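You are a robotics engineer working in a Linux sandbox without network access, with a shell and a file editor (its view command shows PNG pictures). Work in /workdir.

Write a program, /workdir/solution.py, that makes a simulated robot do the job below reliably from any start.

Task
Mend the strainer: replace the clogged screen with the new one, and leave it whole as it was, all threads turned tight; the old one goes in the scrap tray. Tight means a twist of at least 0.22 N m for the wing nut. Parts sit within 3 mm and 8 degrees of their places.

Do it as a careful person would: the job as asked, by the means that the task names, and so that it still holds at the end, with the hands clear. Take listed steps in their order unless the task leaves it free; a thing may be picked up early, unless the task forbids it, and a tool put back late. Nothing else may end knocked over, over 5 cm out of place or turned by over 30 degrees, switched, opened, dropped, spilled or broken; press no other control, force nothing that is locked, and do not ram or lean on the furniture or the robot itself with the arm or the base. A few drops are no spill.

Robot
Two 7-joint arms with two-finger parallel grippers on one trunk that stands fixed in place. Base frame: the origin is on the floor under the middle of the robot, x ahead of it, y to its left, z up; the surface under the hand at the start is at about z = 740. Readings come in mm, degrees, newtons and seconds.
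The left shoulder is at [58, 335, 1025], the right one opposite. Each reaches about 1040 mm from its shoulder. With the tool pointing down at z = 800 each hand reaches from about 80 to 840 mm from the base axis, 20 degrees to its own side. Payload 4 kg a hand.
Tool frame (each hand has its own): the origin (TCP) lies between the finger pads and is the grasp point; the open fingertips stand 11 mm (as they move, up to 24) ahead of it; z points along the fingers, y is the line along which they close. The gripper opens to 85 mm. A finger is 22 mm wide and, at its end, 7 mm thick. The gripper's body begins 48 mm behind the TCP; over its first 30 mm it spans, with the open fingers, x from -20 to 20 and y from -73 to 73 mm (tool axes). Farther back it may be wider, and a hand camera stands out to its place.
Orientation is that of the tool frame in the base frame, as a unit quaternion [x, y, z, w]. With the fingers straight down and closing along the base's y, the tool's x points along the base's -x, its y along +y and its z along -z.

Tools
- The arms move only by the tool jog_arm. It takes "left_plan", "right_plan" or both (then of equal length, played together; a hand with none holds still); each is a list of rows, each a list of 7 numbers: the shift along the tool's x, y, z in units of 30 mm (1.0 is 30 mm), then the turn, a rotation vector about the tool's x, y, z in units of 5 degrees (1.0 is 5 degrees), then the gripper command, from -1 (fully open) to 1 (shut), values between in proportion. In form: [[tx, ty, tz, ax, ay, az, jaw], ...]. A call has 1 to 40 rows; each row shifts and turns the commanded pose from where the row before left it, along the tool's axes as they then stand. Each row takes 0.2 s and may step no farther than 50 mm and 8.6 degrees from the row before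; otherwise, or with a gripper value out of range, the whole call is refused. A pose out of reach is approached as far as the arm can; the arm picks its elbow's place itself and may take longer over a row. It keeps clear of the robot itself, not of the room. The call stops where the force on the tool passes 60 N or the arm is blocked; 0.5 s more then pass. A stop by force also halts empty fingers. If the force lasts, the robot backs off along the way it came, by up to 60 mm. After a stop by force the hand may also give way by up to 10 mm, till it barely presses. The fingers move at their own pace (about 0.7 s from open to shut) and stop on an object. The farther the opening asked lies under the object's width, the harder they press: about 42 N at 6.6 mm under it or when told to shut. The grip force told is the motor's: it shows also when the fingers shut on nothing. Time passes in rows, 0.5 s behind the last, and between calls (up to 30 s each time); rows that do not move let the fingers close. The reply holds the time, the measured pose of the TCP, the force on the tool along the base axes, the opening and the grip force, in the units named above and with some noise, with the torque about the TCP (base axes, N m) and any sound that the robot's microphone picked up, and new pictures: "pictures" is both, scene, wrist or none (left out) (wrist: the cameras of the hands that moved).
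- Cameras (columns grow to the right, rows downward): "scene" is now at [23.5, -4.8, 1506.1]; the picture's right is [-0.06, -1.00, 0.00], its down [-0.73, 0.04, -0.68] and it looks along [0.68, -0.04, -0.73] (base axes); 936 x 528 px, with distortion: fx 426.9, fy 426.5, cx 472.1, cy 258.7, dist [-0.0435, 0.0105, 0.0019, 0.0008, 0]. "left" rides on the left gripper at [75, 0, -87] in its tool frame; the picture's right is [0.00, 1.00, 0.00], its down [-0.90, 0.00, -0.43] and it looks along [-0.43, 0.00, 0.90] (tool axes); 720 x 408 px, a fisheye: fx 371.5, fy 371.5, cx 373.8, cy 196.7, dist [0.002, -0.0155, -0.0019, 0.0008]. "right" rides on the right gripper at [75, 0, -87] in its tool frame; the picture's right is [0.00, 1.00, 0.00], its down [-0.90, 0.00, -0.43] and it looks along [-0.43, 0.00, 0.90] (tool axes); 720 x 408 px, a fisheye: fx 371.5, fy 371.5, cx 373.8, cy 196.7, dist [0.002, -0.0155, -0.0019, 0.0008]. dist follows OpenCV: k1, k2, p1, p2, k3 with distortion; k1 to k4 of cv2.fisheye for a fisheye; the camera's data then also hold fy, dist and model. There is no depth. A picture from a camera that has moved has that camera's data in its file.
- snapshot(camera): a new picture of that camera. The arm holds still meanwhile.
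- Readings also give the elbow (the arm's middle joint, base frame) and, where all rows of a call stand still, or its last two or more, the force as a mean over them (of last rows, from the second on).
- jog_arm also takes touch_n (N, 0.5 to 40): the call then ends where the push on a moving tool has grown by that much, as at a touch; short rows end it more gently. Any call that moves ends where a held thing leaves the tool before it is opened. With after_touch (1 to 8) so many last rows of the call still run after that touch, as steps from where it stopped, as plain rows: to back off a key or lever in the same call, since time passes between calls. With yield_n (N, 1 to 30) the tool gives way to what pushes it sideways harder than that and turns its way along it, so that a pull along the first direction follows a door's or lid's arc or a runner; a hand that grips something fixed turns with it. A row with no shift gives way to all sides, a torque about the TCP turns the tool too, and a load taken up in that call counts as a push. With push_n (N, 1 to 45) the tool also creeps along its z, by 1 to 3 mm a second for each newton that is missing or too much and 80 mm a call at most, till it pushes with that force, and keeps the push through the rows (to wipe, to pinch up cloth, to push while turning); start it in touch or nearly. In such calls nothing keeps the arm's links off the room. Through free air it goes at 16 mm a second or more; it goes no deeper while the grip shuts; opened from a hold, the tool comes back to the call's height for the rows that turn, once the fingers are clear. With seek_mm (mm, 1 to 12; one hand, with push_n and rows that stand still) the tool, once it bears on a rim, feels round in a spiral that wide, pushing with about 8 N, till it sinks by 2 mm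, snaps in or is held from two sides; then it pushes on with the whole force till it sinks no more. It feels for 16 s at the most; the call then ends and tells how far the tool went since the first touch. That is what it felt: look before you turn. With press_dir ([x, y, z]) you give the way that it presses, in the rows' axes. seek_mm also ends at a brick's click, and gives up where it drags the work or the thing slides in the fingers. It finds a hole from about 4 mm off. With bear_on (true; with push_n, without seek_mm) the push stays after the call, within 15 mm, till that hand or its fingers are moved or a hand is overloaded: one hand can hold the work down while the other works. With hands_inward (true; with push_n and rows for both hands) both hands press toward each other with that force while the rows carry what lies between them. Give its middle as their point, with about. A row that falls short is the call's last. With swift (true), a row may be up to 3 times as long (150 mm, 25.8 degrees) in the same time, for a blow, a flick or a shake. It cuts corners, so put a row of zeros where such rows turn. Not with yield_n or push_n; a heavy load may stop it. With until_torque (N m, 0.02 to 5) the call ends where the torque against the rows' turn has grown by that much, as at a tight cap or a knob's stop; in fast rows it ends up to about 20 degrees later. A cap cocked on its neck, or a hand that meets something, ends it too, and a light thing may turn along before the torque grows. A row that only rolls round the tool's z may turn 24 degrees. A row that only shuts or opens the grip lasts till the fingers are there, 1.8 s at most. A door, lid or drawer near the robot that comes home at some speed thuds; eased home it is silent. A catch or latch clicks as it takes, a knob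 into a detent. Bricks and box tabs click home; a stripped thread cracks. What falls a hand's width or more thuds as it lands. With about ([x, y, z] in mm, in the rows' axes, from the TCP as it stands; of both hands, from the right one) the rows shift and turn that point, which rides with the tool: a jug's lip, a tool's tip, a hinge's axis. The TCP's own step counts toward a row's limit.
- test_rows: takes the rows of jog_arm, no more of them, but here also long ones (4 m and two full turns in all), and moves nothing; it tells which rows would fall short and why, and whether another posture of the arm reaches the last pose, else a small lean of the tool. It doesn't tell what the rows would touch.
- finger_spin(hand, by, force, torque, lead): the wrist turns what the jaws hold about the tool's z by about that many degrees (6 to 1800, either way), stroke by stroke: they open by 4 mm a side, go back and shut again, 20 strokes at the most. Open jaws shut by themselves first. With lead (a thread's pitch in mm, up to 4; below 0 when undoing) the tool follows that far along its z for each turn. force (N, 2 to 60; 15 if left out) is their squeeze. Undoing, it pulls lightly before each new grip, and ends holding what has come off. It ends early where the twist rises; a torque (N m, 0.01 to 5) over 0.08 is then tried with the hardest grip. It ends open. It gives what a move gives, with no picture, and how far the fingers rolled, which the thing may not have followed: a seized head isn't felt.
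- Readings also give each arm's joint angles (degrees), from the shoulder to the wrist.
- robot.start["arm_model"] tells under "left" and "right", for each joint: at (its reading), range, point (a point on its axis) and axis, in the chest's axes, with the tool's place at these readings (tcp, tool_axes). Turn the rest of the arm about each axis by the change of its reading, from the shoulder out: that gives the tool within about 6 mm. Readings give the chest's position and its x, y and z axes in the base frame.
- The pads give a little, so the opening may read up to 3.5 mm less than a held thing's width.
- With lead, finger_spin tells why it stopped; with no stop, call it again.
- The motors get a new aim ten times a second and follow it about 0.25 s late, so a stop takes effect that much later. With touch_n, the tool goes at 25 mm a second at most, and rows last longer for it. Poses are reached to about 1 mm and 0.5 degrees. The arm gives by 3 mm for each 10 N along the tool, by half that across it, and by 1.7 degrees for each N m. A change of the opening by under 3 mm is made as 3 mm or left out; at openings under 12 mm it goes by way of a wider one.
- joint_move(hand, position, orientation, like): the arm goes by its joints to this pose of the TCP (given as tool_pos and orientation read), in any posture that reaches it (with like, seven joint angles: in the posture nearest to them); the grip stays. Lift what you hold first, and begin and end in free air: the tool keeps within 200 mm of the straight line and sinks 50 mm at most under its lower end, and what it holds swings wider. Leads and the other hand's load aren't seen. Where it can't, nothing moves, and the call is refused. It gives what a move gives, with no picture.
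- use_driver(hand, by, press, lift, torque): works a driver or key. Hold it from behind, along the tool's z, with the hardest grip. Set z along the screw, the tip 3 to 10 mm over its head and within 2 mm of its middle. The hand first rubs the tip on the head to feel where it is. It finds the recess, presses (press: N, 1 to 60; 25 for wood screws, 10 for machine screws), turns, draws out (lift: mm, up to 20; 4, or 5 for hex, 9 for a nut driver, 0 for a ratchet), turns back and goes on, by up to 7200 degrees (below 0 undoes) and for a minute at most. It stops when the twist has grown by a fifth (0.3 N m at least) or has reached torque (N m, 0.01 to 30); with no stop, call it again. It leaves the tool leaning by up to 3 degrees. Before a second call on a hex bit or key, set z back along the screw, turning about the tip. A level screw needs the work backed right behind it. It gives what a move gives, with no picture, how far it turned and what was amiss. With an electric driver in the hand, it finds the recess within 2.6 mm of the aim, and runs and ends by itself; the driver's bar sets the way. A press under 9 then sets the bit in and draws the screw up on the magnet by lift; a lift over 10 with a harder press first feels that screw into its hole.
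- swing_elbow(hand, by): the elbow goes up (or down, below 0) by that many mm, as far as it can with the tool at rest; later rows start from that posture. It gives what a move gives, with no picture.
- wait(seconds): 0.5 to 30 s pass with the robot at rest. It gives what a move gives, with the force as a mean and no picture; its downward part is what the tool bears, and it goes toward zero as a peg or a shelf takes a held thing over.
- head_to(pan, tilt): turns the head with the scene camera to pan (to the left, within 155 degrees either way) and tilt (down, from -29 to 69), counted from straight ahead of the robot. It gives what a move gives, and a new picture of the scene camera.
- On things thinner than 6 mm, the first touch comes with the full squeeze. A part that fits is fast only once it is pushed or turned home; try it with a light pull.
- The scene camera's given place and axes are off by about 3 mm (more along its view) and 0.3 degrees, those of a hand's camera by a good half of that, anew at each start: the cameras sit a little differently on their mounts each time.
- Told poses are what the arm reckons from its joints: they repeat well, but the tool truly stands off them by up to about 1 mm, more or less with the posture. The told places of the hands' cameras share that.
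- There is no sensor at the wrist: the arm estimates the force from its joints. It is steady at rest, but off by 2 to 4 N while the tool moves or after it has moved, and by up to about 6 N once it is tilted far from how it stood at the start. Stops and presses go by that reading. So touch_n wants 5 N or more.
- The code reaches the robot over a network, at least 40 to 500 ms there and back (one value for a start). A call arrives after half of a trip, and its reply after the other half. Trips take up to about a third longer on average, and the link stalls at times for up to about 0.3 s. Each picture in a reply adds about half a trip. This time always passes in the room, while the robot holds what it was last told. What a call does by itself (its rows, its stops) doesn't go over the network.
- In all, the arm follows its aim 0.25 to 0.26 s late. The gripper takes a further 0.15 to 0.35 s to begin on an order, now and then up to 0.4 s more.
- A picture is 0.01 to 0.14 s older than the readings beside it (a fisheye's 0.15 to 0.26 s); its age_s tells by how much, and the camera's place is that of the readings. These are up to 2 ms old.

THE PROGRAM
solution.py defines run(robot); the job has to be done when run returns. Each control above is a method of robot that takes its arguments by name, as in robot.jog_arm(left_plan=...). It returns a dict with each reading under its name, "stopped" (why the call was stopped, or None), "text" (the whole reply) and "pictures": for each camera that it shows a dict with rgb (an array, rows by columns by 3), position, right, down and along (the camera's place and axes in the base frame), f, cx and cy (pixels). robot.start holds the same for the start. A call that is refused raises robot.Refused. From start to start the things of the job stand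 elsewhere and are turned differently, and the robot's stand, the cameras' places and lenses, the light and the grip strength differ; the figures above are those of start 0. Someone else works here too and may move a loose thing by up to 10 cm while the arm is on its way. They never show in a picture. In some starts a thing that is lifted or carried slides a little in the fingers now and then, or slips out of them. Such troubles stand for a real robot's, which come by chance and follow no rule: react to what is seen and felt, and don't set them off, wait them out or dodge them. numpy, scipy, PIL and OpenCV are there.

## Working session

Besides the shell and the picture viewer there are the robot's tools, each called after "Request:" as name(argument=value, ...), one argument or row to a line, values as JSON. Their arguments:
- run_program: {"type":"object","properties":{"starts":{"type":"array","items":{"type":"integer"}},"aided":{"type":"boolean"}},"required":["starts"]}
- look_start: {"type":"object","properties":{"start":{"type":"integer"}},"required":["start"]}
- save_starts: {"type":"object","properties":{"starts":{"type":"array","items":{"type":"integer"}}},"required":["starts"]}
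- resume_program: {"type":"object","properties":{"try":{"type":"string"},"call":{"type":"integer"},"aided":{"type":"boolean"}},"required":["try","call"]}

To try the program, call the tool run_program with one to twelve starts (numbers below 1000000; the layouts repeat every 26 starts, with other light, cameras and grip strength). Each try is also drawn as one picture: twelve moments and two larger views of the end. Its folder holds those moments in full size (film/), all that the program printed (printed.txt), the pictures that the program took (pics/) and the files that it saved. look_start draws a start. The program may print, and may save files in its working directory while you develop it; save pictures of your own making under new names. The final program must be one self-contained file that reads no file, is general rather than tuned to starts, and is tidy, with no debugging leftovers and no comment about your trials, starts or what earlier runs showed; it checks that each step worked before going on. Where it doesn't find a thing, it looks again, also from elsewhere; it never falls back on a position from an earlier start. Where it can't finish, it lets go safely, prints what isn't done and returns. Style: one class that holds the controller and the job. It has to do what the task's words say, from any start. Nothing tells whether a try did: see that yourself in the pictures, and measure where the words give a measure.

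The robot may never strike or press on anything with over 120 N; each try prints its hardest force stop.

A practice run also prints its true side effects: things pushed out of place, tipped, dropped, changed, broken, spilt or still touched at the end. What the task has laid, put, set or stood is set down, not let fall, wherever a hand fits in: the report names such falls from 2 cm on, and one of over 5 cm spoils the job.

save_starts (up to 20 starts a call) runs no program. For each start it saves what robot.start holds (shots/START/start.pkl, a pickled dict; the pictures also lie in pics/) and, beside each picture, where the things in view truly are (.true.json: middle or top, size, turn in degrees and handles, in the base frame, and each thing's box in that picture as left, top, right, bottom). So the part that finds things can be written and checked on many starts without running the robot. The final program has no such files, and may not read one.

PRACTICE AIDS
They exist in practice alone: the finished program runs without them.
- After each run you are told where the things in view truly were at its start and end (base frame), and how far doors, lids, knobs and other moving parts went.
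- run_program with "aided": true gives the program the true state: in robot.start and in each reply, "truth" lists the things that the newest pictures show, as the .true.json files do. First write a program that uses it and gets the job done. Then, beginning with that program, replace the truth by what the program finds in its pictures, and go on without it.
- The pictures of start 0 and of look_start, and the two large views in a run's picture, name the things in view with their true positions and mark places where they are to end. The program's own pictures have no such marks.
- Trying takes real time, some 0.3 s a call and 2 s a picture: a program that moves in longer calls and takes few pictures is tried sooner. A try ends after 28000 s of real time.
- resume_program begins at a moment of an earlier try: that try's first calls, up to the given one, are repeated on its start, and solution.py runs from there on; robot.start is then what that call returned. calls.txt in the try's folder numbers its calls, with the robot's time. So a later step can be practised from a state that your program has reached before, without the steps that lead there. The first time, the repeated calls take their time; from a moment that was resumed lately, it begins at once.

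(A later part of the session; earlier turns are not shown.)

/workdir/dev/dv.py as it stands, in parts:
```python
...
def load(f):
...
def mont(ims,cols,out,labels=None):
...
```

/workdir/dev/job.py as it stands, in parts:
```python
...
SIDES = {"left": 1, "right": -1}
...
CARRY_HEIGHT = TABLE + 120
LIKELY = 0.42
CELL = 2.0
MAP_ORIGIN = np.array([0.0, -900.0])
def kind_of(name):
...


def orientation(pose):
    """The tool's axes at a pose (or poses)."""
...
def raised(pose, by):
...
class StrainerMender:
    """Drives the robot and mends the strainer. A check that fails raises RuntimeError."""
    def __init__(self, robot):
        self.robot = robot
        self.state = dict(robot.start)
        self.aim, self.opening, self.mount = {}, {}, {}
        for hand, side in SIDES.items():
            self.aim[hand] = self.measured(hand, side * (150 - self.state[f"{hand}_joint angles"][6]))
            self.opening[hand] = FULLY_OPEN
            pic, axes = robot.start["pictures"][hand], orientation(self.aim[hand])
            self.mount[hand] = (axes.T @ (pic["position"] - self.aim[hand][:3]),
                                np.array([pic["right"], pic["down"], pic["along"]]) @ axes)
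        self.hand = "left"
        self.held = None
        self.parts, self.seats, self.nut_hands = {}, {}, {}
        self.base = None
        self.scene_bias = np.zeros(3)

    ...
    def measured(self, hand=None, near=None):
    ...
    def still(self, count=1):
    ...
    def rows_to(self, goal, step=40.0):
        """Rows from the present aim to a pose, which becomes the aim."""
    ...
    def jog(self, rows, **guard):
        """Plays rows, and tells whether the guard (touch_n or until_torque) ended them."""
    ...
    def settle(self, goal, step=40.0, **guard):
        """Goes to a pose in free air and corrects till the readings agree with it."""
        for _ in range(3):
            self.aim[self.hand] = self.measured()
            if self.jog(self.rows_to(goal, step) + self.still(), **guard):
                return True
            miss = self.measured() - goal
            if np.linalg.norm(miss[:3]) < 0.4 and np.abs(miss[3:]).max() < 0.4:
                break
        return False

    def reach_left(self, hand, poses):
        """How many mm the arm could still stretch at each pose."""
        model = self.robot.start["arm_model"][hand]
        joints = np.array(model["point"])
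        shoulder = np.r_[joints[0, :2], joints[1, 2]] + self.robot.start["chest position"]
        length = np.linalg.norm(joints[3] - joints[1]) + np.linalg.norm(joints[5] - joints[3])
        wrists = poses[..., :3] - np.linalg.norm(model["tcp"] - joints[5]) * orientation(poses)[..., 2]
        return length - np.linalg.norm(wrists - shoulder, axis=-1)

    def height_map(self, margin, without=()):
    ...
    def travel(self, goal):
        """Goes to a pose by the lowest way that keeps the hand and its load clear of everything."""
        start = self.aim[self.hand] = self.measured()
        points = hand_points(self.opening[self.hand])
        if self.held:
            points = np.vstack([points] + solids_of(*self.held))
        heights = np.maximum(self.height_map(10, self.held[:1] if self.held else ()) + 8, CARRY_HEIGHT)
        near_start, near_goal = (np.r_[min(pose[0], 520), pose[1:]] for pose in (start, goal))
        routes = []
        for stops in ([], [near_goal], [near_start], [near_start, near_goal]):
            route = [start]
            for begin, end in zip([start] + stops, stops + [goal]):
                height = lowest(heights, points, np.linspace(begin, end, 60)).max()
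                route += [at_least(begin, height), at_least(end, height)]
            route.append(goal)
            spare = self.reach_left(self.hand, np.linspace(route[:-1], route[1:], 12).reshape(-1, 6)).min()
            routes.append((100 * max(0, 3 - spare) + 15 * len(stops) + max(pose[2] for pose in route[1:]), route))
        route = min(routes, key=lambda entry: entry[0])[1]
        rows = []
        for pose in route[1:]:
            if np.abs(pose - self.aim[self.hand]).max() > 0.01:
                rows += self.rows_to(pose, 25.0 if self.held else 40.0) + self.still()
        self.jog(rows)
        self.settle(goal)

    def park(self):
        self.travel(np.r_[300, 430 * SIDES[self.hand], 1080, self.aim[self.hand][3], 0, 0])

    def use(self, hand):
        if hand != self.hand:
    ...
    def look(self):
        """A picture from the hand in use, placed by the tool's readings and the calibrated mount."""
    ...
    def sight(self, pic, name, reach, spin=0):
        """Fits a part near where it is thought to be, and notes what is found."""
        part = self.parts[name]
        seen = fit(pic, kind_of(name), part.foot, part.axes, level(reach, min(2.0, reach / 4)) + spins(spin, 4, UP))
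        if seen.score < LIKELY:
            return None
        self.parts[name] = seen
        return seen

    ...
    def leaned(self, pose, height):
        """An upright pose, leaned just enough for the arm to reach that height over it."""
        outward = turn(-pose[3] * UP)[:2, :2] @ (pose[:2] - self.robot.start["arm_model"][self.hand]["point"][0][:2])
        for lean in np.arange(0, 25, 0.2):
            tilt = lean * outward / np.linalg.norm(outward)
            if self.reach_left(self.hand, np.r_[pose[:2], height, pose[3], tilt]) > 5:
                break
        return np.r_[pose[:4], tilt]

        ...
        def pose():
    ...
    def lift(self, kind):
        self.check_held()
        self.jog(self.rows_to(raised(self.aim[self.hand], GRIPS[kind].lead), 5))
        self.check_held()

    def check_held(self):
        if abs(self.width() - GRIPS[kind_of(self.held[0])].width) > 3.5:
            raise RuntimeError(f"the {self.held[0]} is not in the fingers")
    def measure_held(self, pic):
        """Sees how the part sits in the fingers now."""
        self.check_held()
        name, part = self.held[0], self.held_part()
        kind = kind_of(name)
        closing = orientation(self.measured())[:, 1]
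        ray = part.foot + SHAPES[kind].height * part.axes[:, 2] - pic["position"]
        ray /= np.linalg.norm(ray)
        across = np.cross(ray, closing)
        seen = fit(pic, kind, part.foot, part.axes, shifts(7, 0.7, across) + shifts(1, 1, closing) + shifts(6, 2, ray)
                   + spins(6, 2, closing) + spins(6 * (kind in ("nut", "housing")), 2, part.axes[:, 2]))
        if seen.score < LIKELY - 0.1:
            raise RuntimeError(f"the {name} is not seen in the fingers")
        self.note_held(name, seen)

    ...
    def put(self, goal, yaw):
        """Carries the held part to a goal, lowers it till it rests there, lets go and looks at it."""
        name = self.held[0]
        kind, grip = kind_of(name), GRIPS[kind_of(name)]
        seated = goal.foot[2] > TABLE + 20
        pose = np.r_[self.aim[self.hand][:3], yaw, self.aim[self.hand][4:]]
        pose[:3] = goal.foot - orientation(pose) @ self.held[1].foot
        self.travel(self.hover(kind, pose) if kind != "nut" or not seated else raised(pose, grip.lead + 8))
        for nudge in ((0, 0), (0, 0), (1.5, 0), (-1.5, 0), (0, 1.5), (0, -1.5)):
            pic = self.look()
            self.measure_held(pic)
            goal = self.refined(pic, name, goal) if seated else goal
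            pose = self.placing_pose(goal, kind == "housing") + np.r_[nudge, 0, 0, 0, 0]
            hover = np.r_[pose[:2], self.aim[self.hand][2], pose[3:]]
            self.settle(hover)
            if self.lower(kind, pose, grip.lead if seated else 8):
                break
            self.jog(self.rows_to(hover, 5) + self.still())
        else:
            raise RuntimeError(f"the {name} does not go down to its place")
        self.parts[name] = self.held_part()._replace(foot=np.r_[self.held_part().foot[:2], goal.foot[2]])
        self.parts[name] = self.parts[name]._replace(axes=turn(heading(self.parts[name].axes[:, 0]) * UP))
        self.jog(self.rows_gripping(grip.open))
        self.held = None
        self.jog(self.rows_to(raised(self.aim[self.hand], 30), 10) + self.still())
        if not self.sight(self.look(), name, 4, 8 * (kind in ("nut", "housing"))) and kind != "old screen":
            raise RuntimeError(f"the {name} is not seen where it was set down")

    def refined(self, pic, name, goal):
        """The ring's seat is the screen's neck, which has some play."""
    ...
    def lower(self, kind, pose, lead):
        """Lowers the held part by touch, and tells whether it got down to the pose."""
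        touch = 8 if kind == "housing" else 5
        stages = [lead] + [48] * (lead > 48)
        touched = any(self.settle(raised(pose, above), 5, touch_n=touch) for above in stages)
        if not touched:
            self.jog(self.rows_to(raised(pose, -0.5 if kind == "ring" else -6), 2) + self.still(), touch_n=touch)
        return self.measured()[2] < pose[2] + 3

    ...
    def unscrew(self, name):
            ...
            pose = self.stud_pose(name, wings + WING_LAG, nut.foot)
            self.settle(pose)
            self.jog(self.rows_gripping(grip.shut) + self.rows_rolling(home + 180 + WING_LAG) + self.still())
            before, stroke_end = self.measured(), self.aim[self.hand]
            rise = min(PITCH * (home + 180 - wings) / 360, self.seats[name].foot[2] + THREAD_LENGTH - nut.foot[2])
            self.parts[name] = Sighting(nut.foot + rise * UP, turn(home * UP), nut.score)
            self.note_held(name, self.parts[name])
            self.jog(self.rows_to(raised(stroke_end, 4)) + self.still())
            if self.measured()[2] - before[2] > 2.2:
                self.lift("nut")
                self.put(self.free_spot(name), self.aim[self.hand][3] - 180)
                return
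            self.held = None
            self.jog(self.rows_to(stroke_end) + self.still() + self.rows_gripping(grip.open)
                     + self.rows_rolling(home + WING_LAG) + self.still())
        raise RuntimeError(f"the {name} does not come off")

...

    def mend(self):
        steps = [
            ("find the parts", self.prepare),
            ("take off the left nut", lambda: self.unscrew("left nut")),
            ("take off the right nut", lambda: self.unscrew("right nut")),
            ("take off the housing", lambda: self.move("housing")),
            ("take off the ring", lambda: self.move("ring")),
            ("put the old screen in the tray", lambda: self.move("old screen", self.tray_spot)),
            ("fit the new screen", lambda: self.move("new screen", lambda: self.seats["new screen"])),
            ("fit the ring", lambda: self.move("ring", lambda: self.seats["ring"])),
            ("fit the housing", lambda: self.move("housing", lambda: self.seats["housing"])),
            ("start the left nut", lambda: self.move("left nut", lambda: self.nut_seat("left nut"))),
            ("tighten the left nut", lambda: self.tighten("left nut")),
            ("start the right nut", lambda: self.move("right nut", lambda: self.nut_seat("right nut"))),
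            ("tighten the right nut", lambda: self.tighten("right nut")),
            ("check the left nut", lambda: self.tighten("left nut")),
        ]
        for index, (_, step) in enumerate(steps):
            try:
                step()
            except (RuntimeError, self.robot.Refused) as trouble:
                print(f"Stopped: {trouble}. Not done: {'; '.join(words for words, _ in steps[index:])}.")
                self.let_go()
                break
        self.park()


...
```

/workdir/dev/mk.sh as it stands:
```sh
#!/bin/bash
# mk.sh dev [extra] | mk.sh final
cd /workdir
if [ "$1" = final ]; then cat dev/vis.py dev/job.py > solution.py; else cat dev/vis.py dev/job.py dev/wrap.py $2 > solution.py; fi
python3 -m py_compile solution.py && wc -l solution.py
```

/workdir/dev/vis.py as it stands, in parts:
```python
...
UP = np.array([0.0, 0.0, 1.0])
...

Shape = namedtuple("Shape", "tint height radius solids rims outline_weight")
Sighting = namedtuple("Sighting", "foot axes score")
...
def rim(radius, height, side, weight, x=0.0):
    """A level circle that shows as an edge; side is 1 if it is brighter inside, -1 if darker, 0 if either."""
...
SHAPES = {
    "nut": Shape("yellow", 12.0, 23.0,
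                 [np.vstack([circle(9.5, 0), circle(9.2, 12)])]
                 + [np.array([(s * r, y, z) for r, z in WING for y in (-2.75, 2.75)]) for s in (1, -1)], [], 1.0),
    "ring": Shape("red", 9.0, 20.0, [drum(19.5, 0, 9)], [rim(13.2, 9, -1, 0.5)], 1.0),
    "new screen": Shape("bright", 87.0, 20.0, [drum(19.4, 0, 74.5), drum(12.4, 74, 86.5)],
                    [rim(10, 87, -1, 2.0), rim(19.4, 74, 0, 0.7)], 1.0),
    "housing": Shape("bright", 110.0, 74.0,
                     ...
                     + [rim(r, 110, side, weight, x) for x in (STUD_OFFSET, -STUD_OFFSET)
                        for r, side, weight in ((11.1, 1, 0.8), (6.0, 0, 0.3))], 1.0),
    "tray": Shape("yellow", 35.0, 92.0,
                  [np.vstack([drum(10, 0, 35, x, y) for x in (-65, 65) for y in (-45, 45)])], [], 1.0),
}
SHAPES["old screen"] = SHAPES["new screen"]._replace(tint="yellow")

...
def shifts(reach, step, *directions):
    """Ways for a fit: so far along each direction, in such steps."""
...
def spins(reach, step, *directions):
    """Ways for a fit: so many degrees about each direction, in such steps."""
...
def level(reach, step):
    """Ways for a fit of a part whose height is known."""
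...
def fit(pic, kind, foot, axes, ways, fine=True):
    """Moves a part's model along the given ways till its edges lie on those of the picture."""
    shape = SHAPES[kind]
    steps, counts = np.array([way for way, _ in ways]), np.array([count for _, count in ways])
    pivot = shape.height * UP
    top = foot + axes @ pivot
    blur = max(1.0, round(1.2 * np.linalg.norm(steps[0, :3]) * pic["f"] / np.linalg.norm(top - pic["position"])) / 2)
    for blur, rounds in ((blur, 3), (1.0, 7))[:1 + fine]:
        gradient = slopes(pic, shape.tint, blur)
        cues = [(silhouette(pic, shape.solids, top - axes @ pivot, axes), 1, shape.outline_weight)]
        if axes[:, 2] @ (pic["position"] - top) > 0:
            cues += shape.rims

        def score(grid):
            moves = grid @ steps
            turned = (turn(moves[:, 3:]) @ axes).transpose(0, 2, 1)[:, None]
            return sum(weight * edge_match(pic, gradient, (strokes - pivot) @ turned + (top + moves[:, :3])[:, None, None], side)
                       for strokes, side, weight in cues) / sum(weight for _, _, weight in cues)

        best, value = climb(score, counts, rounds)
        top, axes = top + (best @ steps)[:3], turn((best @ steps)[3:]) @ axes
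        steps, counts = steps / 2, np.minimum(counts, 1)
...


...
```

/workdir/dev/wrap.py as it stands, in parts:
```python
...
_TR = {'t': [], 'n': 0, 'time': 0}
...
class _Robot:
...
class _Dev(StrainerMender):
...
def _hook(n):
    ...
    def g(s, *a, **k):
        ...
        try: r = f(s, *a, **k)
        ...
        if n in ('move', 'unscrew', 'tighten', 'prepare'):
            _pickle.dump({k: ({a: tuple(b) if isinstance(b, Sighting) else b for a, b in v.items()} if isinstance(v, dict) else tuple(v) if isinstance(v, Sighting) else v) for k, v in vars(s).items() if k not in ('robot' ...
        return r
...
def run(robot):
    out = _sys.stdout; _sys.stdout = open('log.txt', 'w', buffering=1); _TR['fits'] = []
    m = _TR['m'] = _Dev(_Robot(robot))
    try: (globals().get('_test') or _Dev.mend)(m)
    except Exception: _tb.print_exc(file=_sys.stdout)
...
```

```bash
cd /workdir; cp dev/job.py dev/job_v1.py; cp dev/vis.py dev/vis_v1.py; python3 - <<'EOF'
import re
s=open('dev/job.py').read()
def rep(a,b,n=1):
    global s
    assert s.count(a)>=1,(a,s.count(a))
    s=s.replace(a,b)
# arms
rep('''        self.aim, self.opening, self.mount = {}, {}, {}
''','''        self.aim, self.opening, self.mount, self.arms = {}, {}, {}, {}
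''')
rep('''        self.hand = "left"
        self.held = None
''','''            model = robot.start["arm_model"][hand]
            joints = np.array(model["point"])
            links = np.linalg.norm(np.diff(np.vstack([joints[1::2], model["tcp"]]), axis=0), axis=1)
            self.arms[hand] = (np.r_[joints[0, :2], joints[1, 2]] + robot.start["chest position"], links[:2].sum(), links[2])
        self.hand = "left"
        self.held = None
''')
rep('''        model = self.robot.start["arm_model"][hand]
        joints = np.array(model["point"])
        shoulder = np.r_[joints[0, :2], joints[1, 2]] + self.robot.start["chest position"]
        length = np.linalg.norm(joints[3] - joints[1]) + np.linalg.norm(joints[5] - joints[3])
        wrists = poses[..., :3] - np.linalg.norm(model["tcp"] - joints[5]) * orientation(poses)[..., 2]
        return length - np.linalg.norm(wrists - shoulder, axis=-1)
''','''        shoulder, arm_length, hand_length = self.arms[hand]
        wrists = poses[..., :3] - hand_length * orientation(poses)[..., 2]
        return arm_length - np.linalg.norm(wrists - shoulder, axis=-1)
''')
rep('''self.robot.start["arm_model"][self.hand]["point"][0][:2])''','''self.arms[self.hand][0][:2])''')
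rep('''        for _ in range(3):
            self.aim[self.hand] = self.measured()
            if self.jog(self.rows_to(goal, step) + self.still(), **guard):
                return True
            miss = self.measured() - goal
            if np.linalg.norm(miss[:3]) < 0.4 and np.abs(miss[3:]).max() < 0.4:
                break
        return False
''','''        for _ in range(4):
            miss = self.measured() - goal
            off = np.repeat([np.hypot(*miss[:2]) > 0.6, abs(miss[2]) > 1.0, np.abs(miss[3:]).max() > 0.7], [2, 1, 3])
            if not off.any():
                break
            if np.array_equal(self.aim[self.hand], goal):
                self.aim[self.hand] = goal + 0.6 * miss * off
            if self.jog(self.rows_to(goal, step) + self.still(), **guard):
                return True
        return False
''')
rep('''        self.jog(rows)
        self.settle(goal)

    def park(self):
        self.travel(np.r_[300, 430 * SIDES[self.hand], 1080, self.aim[self.hand][3], 0, 0])
''','''        self.jog(rows)

    def park(self):
        goal = np.r_[300, 430 * SIDES[self.hand], 1080, self.aim[self.hand][3], 0, 0]
        if np.abs(self.measured() - goal).max() > 8:
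            self.travel(goal)
''')
rep('''if seen.score < LIKELY:
            return None''','''if seen.score < SHAPES[kind_of(name)].likely:
            return None''')
rep('''        closing = orientation(self.measured())[:, 1]
        ray = part.foot + SHAPES[kind].height * part.axes[:, 2] - pic["position"]
        ray /= np.linalg.norm(ray)
        across = np.cross(ray, closing)
        seen = fit(pic, kind, part.foot, part.axes, shifts(7, 0.7, across) + shifts(1, 1, closing) + shifts(6, 2, ray)
                   + spins(6, 2, closing) + spins(6 * (kind in ("nut", "housing")), 2, part.axes[:, 2]))
        if seen.score < LIKELY - 0.1:
''','''        closing = orientation(self.measured())[:, 1]
        seen = fit(pic, kind, part.foot, part.axes, shifts(10, 1, UP) + shifts(1, 1, closing)
                   + spins(6 * (kind in ("nut", "housing")), 2, part.axes[:, 2]))
        if seen.score < SHAPES[kind].likely:
''')
rep("if seen.score < LIKELY - 0.1:","if seen.score < SHAPES[\"nut\"].likely:")
rep("LIKELY = 0.42\n","")
rep("before[2] > 2.2","before[2] > 1.0")
rep("return self.measured()[2] < pose[2] + 3","return self.measured()[2] < pose[2] + 5")
rep('''    def mend(self):
        steps = [''','''    def steps(self):
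        return [''')
rep('''        ]
        for index, (_, step)''','''        ]

    def mend(self):
        steps = self.steps()
        for index, (_, step)''')
open('dev/job.py','w').write(s)
s=open('dev/vis.py').read()
rep('"tint height radius solids rims outline_weight"','"tint height radius solids rims likely"')
rep('for s in (1, -1)], [], 1.0)','for s in (1, -1)], [], 0.35)')
rep('[rim(13.2, 9, -1, 0.5)], 1.0)','[rim(13.2, 9, -1, 0.5)], 0.4)')
rep('rim(19.4, 74, 0, 0.7)], 1.0)','rim(19.4, 74, 0, 0.7)], 0.28)')
rep('(6.0, 0, 0.3))], 1.0)','(6.0, 0, 0.3))], 0.3)')
rep('for y in (-45, 45)])], [], 1.0)','for y in (-45, 45)])], [], 0.45)')
rep('1, shape.outline_weight)]','1, 1.0)]')
open('dev/vis.py','w').write(s)
EOF
cat > dev/mkres.py <<'EOF'
# mkres.py run_dir call step_index [extra code file] -> dev/x.py
import sys,pickle,numpy as np
S=pickle.load(open(f'{sys.argv[1]}/state_{sys.argv[2]}.pkl','rb'))
if 'arms' not in S:
    st=pickle.load(open('/workdir/shots/0/start.pkl','rb')); S['arms']={}
    for h in('left','right'):
        m=st['arm_model'][h]; j=np.array(m['point']); l=np.linalg.norm(np.diff(np.vstack([j[1::2],m['tcp']]),axis=0),axis=1)
        S['arms'][h]=(np.r_[j[0,:2],j[1,2]]+st['chest position'],l[:2].sum(),l[2])
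open('/workdir/dev/x.py','w').write(f'''
_STATE=_pickle.loads({pickle.dumps(S)!r})
_FROM={sys.argv[3]}
_CALL={sys.argv[2]}
'''+(open(sys.argv[4]).read() if len(sys.argv)>4 else ''))
print(S['arms'],S['parts'].keys(),S['hand'])
EOF
python3 - <<'EOF'
s=open('/workdir/dev/wrap.py').read()
s=s.replace('''    m = _TR['m'] = _Dev(_Robot(robot))
''','''    if '_STATE' in globals():
        m = _Dev.__new__(_Dev); m.robot = _Robot(robot); m.robot.calls = _CALL; m.state = dict(robot.start); vars(m).update(_STATE)
        for d in (m.parts, m.seats): d.update({k: Sighting(*v) for k, v in d.items()})
        m.base = Sighting(*m.base); m.steps = lambda: StrainerMender.steps(m)[_FROM:]
        if 'left_tool_pos' not in m.state: m.state.update(m.robot.wait(seconds=0.5))
    else: m = _Dev(_Robot(robot))
    _TR['m'] = m
''')
open('/workdir/dev/wrap.py','w').write(s)
EOF
cat > dev/lg.sh <<'EOF'
#!/bin/bash
# lg.sh run_dir [sed range] : compact log
sed -n "${2:-1,\$}p" $1/log.txt | sed 's/ J=\[[^]]*\]//; s/  */ /g; s/\[ /[/g' | cut -c1-${3:-200}
EOF
chmod +x dev/lg.sh; python3 dev/mkres.py runs/017_start18 397 5; dev/mk.sh dev dev/x.py
```

```text
{'left': (array([  59.9,  330.2, 1024.8]), np.float64(735.2812127930533), np.float64(309.50027463638867)), 'right': (array([  59.9, -329.8, 1024.8]), np.float64(735.1637657015058), np.float64(309.50042003202515))} dict_keys(['housing', 'ring', 'old screen', 'left nut', 'right nut', 'tray', 'new screen']) right
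974 solution.py
```

Request:
resume_program(
  try="017_start18",
  call=397,
  aided=true,
)

```text
start 18: the program ran to its end; ended at 948 s after 116 calls; force stops 0; side effects: none; picture: runs/018_start18/film.png
truly, at the start (base frame, mm): new screen middle [600.0, -6.0, 783.0], turned -61.0 degrees; strainer housing middle [680.0, -60.0, 847.0], turned -90.0 degrees; wing nut middle [680.0, 2.0, 914.0], turned -90.0 degrees; wing nut middle [680.0, -122.0, 914.0], turned -90.0 degrees; scrap tray top [730.0, -320.0, 744.0], turned -90.0 degrees
truly, at the end (base frame, mm): new screen middle [600.0, -6.0, 783.0], turned -61.0 degrees; screen gasket middle [530.0, -259.0, 744.0], turned -90.0 degrees; strainer housing middle [389.0, -22.0, 795.0], turned -90.0 degrees; wing nut middle [531.0, 97.0, 752.0], turned -91.0 degrees; wing nut middle [531.0, -132.0, 752.0], turned -91.0 degrees; clogged screen middle [501.0, -30.0, 783.0], turned -90.0 degrees; scrap tray top [730.0, -320.0, 744.0], turned -90.0 degrees
!! put the old screen is not seen in the fingers
!! put the old screen is not seen in the fingers
!! put the old screen is not seen in the fingers
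!! put the old screen is not seen in the fingers
!! put the old screen is not seen in the fingers
!! move the old screen could not be moved
Stopped: the old screen could not be moved. Not done: put the old screen in the tray; fit the new screen; fit the ring; fit the housing; start the left nut; tig
```

```bash
ls /workdir/runs | tail -2
```

```text
017_start18
018_start18
```

```bash
cd /workdir; dev/lg.sh runs/018_start18 1,62 210; ls runs/018_start18/mine | wc -l
```

```text
== 0 move old screen
== 0 pick old screen
== 0 choose_grip old screen
 -> ['right', (-10, 0), np.float64(-104.96722627243366), np.float64(-104.59168)]
 #398 733.4 pick<g r1 [529.4 -260.6 797.4 -44.9 -3.1 0.2] d=[-0.5 -0.4 -0.4 -0.3] F=[-0.8, -1.5, 3.1] Tz=0.11 w=60.8 g=0.0 
 #399 737.9 travel<pick r19 [679.5 -61.4 931.2 -104.9 -9.9 -0.1] d=[-0. 0.7 -0.8 0. ] F=[0.3, -0.3, 1.6] Tz=-0.03 w=60.5 g=0.0 
FIT sight<pick pic1 old screen 0.48 foot=[679.8 -59.1 792. ] d=[-0.1 1.5 0. ] hd=90.0 tilt=[0. 0.] T=[680.0, -60.0, 835.0] z[792.0, 879.0] yaw -90.0 tilt 0
 #401 739.3 settle<pick r2 [679.2 -60.4 932. -104.9 -10. 0.2] d=[-0.3 0.2 0. 0. ] F=[0.9, -0.8, 1.0] Tz=-0.04 w=60.8 g=0.0 
 #402 743.0 settle<pick r15 [679.1 -60.6 862.2 -104.9 -9.9 0.1] d=[-0.4 0. -0.4 0. ] F=[-0.8, -0.5, 3.0] Tz=-0.08 w=60.5 g=0.1 
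FIT sight<pick pic2 old screen 0.37 foot=[679.9 -59.5 792. ] d=[0.1 -0.3 0. ] hd=90.0 tilt=[0. 0.] T=[680.0, -60.0, 835.0] z[792.0, 879.0] yaw -90.0 tilt 0
 #404 745.6 pick<g r2 [679.2 -60.7 862.7 -104.9 -10. 0.2] d=[-0.3 -0.1 0.1 0. ] F=[-0.8, -0.5, 2.7] Tz=-0.05 w=38.7 g=21.7 
 #405 747.3 lift<pick r5 [679.1 -60.6 884.2 -104.9 -10. 0.2] d=[-0.4 0. -0.4 0. ] F=[-0.4, 0.4, 0.7] Tz=-0.02 w=38.7 g=21.5 
== 747.3 put
 #406 753.6 travel<put r28 [733.8 -327.3 931.8 -104.8 -9.9 -0.1] d=[-0.1 0.1 -0.2 -0.2] F=[0.4, -0.9, -0.4] Tz=-0.04 w=38.7 g=22.2 
FIT measure_held<put pic3 old screen 0.11 foot=[733.9 -326.1 861. ] d=[-0.3 0.1 -0.1] hd=90.2 tilt=[0.2 0.1] T=[734.0, -327.0, 905.0] z[861.0, 949.0] yaw -90.0 tilt 0
!! put the old screen is not seen in the fingers
old screen: the old screen is not seen in the fingers
== 753.6 let_go
== 753.6 free_spot old screen
 -> [500. -30.7 740. ]
== 753.6 put
 #408 758.0 travel<put r17 [498.8 -33.2 933.6 -104.4 -10. -0.2] d=[-0.7 -1.3 1.6 0.2] F=[-0.8, 0.7, 0.5] Tz=0.22 w=38.7 g=21.3 
FIT measure_held<put pic4 old screen 0.28 foot=[498.7 -31.7 863. ] d=[-0.4 0.1 0.1] hd=90.6 tilt=[0.3 -0.1] T=[499.0, -33.0, 907.0] z[863.0, 951.0] yaw -90.0 tilt 0
 #410 759.5 settle<put r2 [499.1 -33.6 933.6 -104.4 -10. -0.2] d=[-0.6 -1.6 1.6 -0. ] F=[-0.7, 0.7, 0.5] Tz=0.2 w=38.7 g=21.9 
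 #411 760.6 settle<put r2 [499.2 -32.5 933.4 -104.4 -10. -0.2] d=[-0.5 -0.5 1.4 -0. ] F=[-0.8, 0.3, 0.6] Tz=0.16 w=38.7 g=22.0 
 #412 761.7 settle<put r2 [500.2 -32.5 931.7 -104.4 -10. -0.2] d=[0.5 -0.5 -0.3 -0. ] F=[-0.9, -0.3, 0.5] Tz=0.17 w=38.7 g=22.1 
 #413 762.8 settle<put r2 [499.1 -31.3 931.8 -104.4 -10. -0.2] d=[-0.6 0.7 -0.2 -0. ] F=[-1.2, 0.0, 0.5] Tz=0.05 w=38.7 g=21.6 
 #414 768.3 settle<<genexpr> r24 [499.3 -32.8 817.2 -104.4 -10. -0.2] d=[-0.4 -0.8 -1.4 -0. ] F=[-0.1, -0.3, 0.5] Tz=0.14 w=38.7 g=21.8 
 #415 769.4 settle<<genexpr> r2 [499.6 -31.9 818.6 -104.4 -10. -0.2] d=[-0.1 0.1 0. -0. ] F=[-0.2, 0.3, 1.7] Tz=0.16 w=38.7 g=21.9 
 #416 771.4 lower<put r8 [499.7 -32.1 810.5 -104.5 -10. -0.2] d=[0. -0.1 5.9 -0.2] F=[0.9, 0.5, 3.9] Tz=0.11 w=38.7 g=21.6 
 #417 772.9 put<g r1 [499.7 -32.1 810.5 -104.5 -10. -0.2] d=[0. 0. 0. 0.] F=[1.0, 0.8, 3.2] Tz=0.11 w=60.0 g=0.0 
 #418 774.4 put<g r4 [499.1 -31.7 840.6 -104.5 -10. -0.2] d=[-0.6 0.4 0.1 0. ] F=[-1.0, -0.2, 1.1] Tz=0.01 w=60.0 g=0.1 
FIT sight<put pic5 old screen 0.47 foot=[499.3 -30.5 740. ] d=[-0.3 0.2 0. ] hd=90.5 tilt=[0. 0.] T=[500.0, -31.0, 783.0] z[740.0, 827.0] yaw -90.0 tilt 0
== 774.4 pick old screen
== 774.4 choose_grip old screen
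 -> ['right', (0, 0), np.float64(0.47888866667938146), np.float64(0.40832000000000335)]
 #420 775.7 pick<g r1 [499.1 -31.9 840.2 -104.5 -10. -0.2] d=[-0.6 0.2 -0.3 0. ] F=[-1.1, -0.3, 1.2] Tz=0.01 w=60.0 g=0.0 
 #421 780.2 travel<pick r19 [499.5 -30.5 931.8 0.9 0.3 0.2] d=[0.2 -0. -0.2 0.4] F=[-0.4, -0.9, 0.8] Tz=0.11 w=60.0 g=0.1 
FIT sight<pick pic6 old screen 0.51 foot=[498.8 -31.6 740. ] d=[-0.5 -1.1 0. ] hd=90.5 tilt=[0. 0.] T=[500.0, -31.0, 783.0] z[740.0, 827.0] yaw -90.0 tilt 0
 #423 781.6 settle<pick r2 [498.7 -31.6 932.2 0.8 0.3 0.2] d=[-0.1 -0. 0.2 0.3] F=[-1.7, -0.5, 1.9] Tz=0.2 w=60.0 g=0.2 
 #424 787.5 settle<pick r26 [499.4 -30.9 809.5 0.8 0.3 0.2] d=[0.6 0.7 -1.2 0.3] F=[0.3, -0.9, 2.3] Tz=0.19 w=60.0 g=0.1 
 #425 788.6 settle<pick r2 [499.4 -32. 809.7 0.8 0.3 0.2] d=[0.6 -0.4 -1. 0.3] F=[0.6, 0.7, 2.0] Tz=0.26 w=60.0 g=0.2 
 #426 789.8 settle<pick r2 [498.4 -32.2 810.9 0.8 0.3 0.2] d=[-0.4 -0.6 0.2 0.3] F=[0.5, -0.3, 1.7] Tz=0.16 w=60.0 g=0.0 
 #427 790.9 settle<pick r2 [498.3 -31.1 810.9 0.8 0.3 0.2] d=[-0.5 0.5 0.2 0.3] F=[0.5, -0.6, 1.7] Tz=0.02 w=60.0 g=0.1 
FIT sight<pick pic7 old screen 0.37 foot=[498.2 -31.4 740. ] d=[-0.6 0.2 0. ] hd=90.5 tilt=[0. 0.] T=[500.0, -31.0, 783.0] z[740.0, 827.0] yaw -90.0 tilt 0
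 #429 792.9 pick<g r2 [498.3 -31.1 811. 0.8 0.3 0.3] d=[-0.5 0.5 0.3 0.3] F=[0.4, -0.5, 1.7] Tz=0.04 w=38.7 g=22.1 
 #430 794.6 lift<pick r5 [498.9 -31.1 832.9 0.8 0.3 0.2] d=[0.1 0.5 0.2 0.3] F=[0.9, -1.0, 1.6] Tz=0.02 w=38.7 g=22.0 
== 794.6 put
 #431 799.7 travel<put r22 [734.8 -324.9 931.2 0.3 -0. -0.1] d=[-0.1 0.4 -0.8 -0.1] F=[-0.3, -1.2, 0.5] Tz=0.12 w=38.7 g=22.0 
FIT measure_held<put pic8 old screen 0.17 foot=[734.3 -325.5 859.5] d=[-0. 0.3 -0.7] hd=90.0 tilt=[0.3 0.5] T=[736.0, -325.0, 904.0] z[861.0, 948.0] yaw -90.0 tilt 0
!! put the old screen is not seen in the fingers
old screen: the old screen is not seen in the fingers
== 799.7 let_go
== 799.7 free_spot old screen
 -> [500. -30.7 740. ]
== 799.7 put
 #433 804.2 travel<put r17 [499.7 -30.9 933.8 0.3 -0. 0. ] d=[-0.8 -1. 1.8 -0.1] F=[-0.7, -0.3, 0.2] Tz=-0.01 w=38.7 g=22.1 
FIT measure_held<put pic9 old screen 0.31 foot=[499.2 -31.3 862.3] d=[-0. 0.3 -0.5] hd=90.0 tilt=[0.3 0.3] T=[501.0, -31.0, 907.0] z[863.0, 950.0] yaw -90.0 tilt 0
 #435 805.6 settle<put r2 [500.2 -31.9 933.3 0.5 0. 0.5] d=[0.1 -1.2 1.3 0.1] F=[0.4, -1.4, -0.3] Tz=0.09 w=38.7 g=22.1 
 #436 806.7 settle<put r2 [500. -30.6 933. 0.5 0. 0.5] d=[-0.1 0.1 1. 0.1] F=[0.0, -1.2, -0.3] Tz=0.04 w=38.7 g=21.9 
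 #437 812.2 settle<<genexpr> r24 [500.4 -29.9 819.3 0.5 0. 0.5] d=[0.3 0.8 -0.2 0.1] F=[-1.8, -1.7, 1.6] Tz=-0.05 w=38.7 g=21.6 
 #438 813.3 settle<<genexpr> r2 [500.6 -30.3 819.8 0.5 0. 0.5] d=[0.5 0.4 0.3 0.1] F=[-1.8, -1.6, 1.6] Tz=-0.04 w=38.7 g=21.5 
25
```

```bash
cd /workdir; python3 dev/mont.py v/a.png 2 1 runs/018_start18/mine/{1,2,3,4}.jpg
```

```text
(no output)
```

View /workdir/v/a.png

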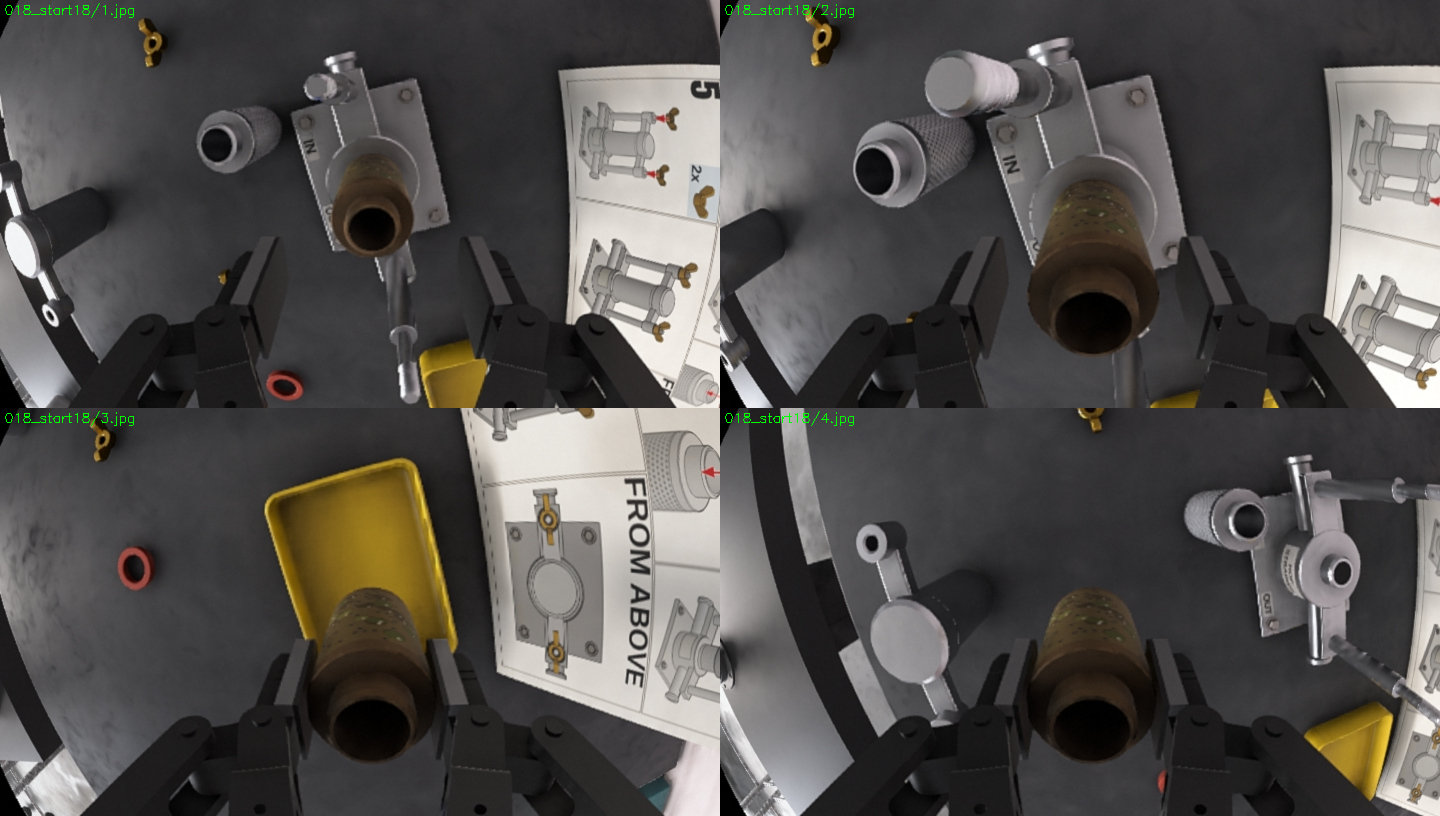

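```bash
cd /workdir; cat >> dev/dv.py <<'EOF'
def fits(run):
    out=[]
    for who,n,cam,kind,foot,axes,s,tr in pickle.load(open(f'/workdir/runs/{run}/fits.pkl','rb')):
        p=dict(cam); p['rgb']=cv2.imread(f'/workdir/runs/{run}/mine/{n}.jpg')[...,::-1].copy(); p['n']=n
        out.append((who,p,kind,foot,axes,s,tr))
    return out
EOF
cat > dev/t_o.py <<'EOF'
from dv import *; import vis; from vis import *
F=[f for f in fits('018_start18') if f[2]=='old screen'][:9]
ims=[]
for name,c in(('yellow',0),('b1',30),('b2',60),('b3',15)):
    SHAPES['old screen']=SHAPES['old screen']._replace(tint=name)
    R=[]
    for who,p,kind,foot,axes,s,tr in F:
        if c:
            rgb=p['rgb'].astype(np.float32); coarse=cv2.resize(rgb,None,fx=.125,fy=.125,interpolation=cv2.INTER_AREA).reshape(-1,3)+1
            rgb=rgb/np.median(coarse/coarse.mean(1,keepdims=True),0).astype(np.float32)
            p[name]=200*(rgb[...,0]-rgb[...,2])/(rgb[...,0]+rgb[...,2]+c)
        r=fit(p,kind,foot,axes,level(4,1)); R.append(f'{r.score:.2f}')
        if p['n'] in(2,3) and c==30: ims.append(cv2.cvtColor(np.clip(p[name]*1.5,0,255).astype(np.uint8),cv2.COLOR_GRAY2BGR))
    print(name,*R)
mont(ims,2,'/workdir/v/a.png')
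EOF
python3 dev/t_o.py
```

```text
yellow 0.48 0.37 0.11 0.28 0.47 0.51 0.36 0.16 0.31
b1 0.46 0.37 0.13 0.29 0.46 0.46 0.28 0.12 0.29
b2 0.49 0.39 0.12 0.31 0.47 0.50 0.32 0.15 0.32
b3 0.40 0.34 0.12 0.26 0.43 0.44 0.25 0.09 0.20
```

```bash
cd /workdir; python3 - <<'EOF'
s=open('dev/job.py').read()
def rep(a,b,n=1):
    global s
    assert s.count(a)>=1,(a,s.count(a))
    s=s.replace(a,b)
rep('''            pic = self.look()
            self.measure_held(pic)
            goal = self.refined(pic, name, goal) if seated else goal
''','''            self.check_held()
            if seated:
                pic = self.look()
                self.measure_held(pic)
                goal = self.refined(pic, name, goal)
''')
rep("touched = any(self.settle(raised(pose, above), 5, touch_n=touch) for above in stages)","touched = any([self.settle(raised(pose, above), 5, touch_n=touch) for above in stages])") if 0 else None
open('dev/job.py','w').write(s)
s=open('dev/vis.py').read()
rep('_replace(tint="yellow")','_replace(tint="yellow", likely=0.25)')
open('dev/vis.py','w').write(s)
EOF
dev/mk.sh dev dev/x.py
```

```text
976 solution.py
```

Request:
resume_program(
  try="017_start18",
  call=397,
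  aided=true,
)

```text
start 18: the program ran to its end; ended at 770 s after 19 calls; force stops 0; side effects: none; picture: runs/019_start18/film.png
truly, at the start (base frame, mm): new screen middle [600.0, -6.0, 783.0], turned -61.0 degrees; strainer housing middle [680.0, -60.0, 847.0], turned -90.0 degrees; wing nut middle [680.0, 2.0, 914.0], turned -90.0 degrees; wing nut middle [680.0, -122.0, 914.0], turned -90.0 degrees; scrap tray top [730.0, -320.0, 744.0], turned -90.0 degrees
truly, at the end (base frame, mm): new screen middle [600.0, -6.0, 783.0], turned -61.0 degrees; screen gasket middle [530.0, -259.0, 744.0], turned -90.0 degrees; strainer housing middle [389.0, -22.0, 795.0], turned -90.0 degrees; wing nut middle [531.0, 97.0, 752.0], turned -91.0 degrees; wing nut middle [531.0, -132.0, 752.0], turned -91.0 degrees; clogged screen middle [734.0, -327.0, 787.0], turned -90.0 degrees; scrap tray top [730.0, -320.0, 744.0], turned -90.0 degrees; scrap tray middle [730.0, -320.0, 757.0], turned -90.0 degrees; leaflet middle [930.0, -234.0, 873.0], turned -94.0 degrees
Traceback (most recent call last):
AttributeError: Can't get local object 'run.<locals>.<lambda>'
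```

```bash
cd /workdir; ls runs | tail -1; dev/lg.sh runs/019_start18 12,140 190
```

```text
019_start18
 #405 747.3 lift<pick r5 [679.1 -60.5 884.1 -104.8 -10. 0. ] d=[-0.2 0.3 -0.5 0.2] F=[-0.8, 0.6, 1.5] Tz=-0.01 w=38.7 g=21.5 
== 747.3 put
 #406 753.2 travel<put r26 [732.6 -328.3 931.2 -104.8 -10. 0. ] d=[-1.1 -0.4 -0.8 -0.2] F=[0.2, -0.6, 1.1] Tz=0.07 w=38.7 g=22.2 
 #407 754.3 settle<put r2 [732.4 -328.1 931.3 -104.8 -9.9 -0.1] d=[-1.4 -0.4 -0.7 0. ] F=[0.2, -0.6, 1.3] Tz=0.09 w=38.7 g=21.7 
 #408 755.4 settle<put r2 [733.4 -328.1 930.8 -104.8 -9.9 -0.1] d=[-0.4 -0.4 -1.2 0. ] F=[-1.5, -1.0, 0.9] Tz=-0.01 w=38.7 g=21.8 
 #409 756.5 settle<put r2 [733.5 -328.1 931.8 -104.8 -10. 0. ] d=[-0.3 -0.4 -0.2 0. ] F=[-1.8, -0.7, 0.5] Tz=-0.02 w=38.7 g=21.2 
 #410 761.8 settle<<genexpr> r23 [733.5 -328.9 822. -104.8 -9.9 -0.1] d=[-0.3 -1.2 -0.6 0. ] F=[0.8, -1.3, 0.7] Tz=0.05 w=38.7 g=21.5 
 #411 762.9 settle<<genexpr> r2 [733.6 -328.9 822.4 -104.8 -9.9 -0.1] d=[-0.2 -1.2 -0.2 0. ] F=[1.0, -1.5, 0.6] Tz=0.05 w=38.7 g=22.0 
 #412 764.0 settle<<genexpr> r2 [733.4 -327.9 822.2 -104.8 -9.9 -0.1] d=[-0.4 -0.2 -0.4 0. ] F=[0.4, -2.4, 1.6] Tz=0.07 w=38.7 g=22.0 
 #413 766.2 lower<put r8 [733.8 -327.8 814.3 -104.8 -9.9 -0.1] d=[0. -0.1 5.7 0. ] F=[-0.1, -1.6, 2.0] Tz=0.2 w=38.7 g=21.6 
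 #414 767.7 put<g r1 [733.7 -327.8 814.2 -104.8 -9.9 -0.1] d=[-0.1 0. -0.1 0. ] F=[0.0, -1.8, 1.7] Tz=0.2 w=60.0 g=0.1 
 #415 769.2 put<g r4 [733.6 -327.3 844. -104.8 -9.9 -0.1] d=[-0.2 0.5 -0.3 0. ] F=[-0.9, -0.2, 2.2] Tz=0.04 w=60.0 g=0.0 
FIT sight<put pic3 old screen 0.18 foot=[733.8 -326.4 744. ] d=[-0.7 -0.3 0. ] hd=90.0 tilt=[0. 0.] T=[734.0, -327.0, 787.0] z[744.0, 831.0] yaw -90.0 tilt 0
Traceback (most recent call last):
 File "solution.py", line 968, in run
 try: (globals().get('_test') or _Dev.mend)(m)
 ~~~~~~~~~~~~~~~~~~~~~~~~~~~~~~~~~~~~~^^^
 File "solution.py", line 889, in mend
 step()
 ~~~~^^
 File "solution.py", line 874, in <lambda>
 ("put the old screen in the tray", lambda: self.move("old screen", self.tray_spot)),
 ~~~~~~~~~^^^^^^^^^^^^^^^^^^^^^^^^^^^^^^
 File "solution.py", line 954, in g
 _pickle.dump({k: ({a: tuple(b) if isinstance(b, Sighting) else b for a, b in v.items()} if isinstance(v, dict) else tuple(v) if isinstance(v, Sighting) else v) for k, v in vars(s).items() i
 ~~~~~~~~~~~~^^^^^^^^^^^^^^^^^^^^^^^^^^^^^^^^^^^^^^^^^^^^^^^^^^^^^^^^^^^^^^^^^^^^^^^^^^^^^^^^^^^^^^^^^^^^^^^^^^^^^^^^^^^^^^^^^^^^^^^^^^^^^^^^^^^^^^^^^^^^^^^^^^^^^^^^^^^^^^^^^^^^^^^^^^^^^^^^^
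AttributeError: Can't get local object 'run.<locals>.<lambda>'
```

```bash
cd /workdir; sed -i "s/if k not in ('robot', 'state')/if k not in ('robot', 'state', 'steps')/" dev/wrap.py; dev/mk.sh dev dev/x.py
```

```text
976 solution.py
```

Request:
resume_program(
  try="017_start18",
  call=397,
  aided=true,
)

```text
start 18: the program ran to its end; ended at 1335 s after 305 calls; force stops 0; side effects: none; picture: runs/020_start18/film.png
truly, at the start (base frame, mm): new screen middle [600.0, -6.0, 783.0], turned -61.0 degrees; strainer housing middle [680.0, -60.0, 847.0], turned -90.0 degrees; wing nut middle [680.0, 2.0, 914.0], turned -90.0 degrees; wing nut middle [680.0, -122.0, 914.0], turned -90.0 degrees; scrap tray top [730.0, -320.0, 744.0], turned -90.0 degrees
truly, at the end (base frame, mm): strainer housing middle [680.0, -61.0, 847.0], turned -90.0 degrees; wing nut middle [680.0, 2.0, 914.0], turned -114.0 degrees; wing nut middle [680.0, -122.0, 914.0], turned -112.0 degrees; clogged screen middle [735.0, -327.0, 787.0], turned -90.0 degrees; scrap tray top [730.0, -320.0, 744.0], turned -90.0 degrees
```

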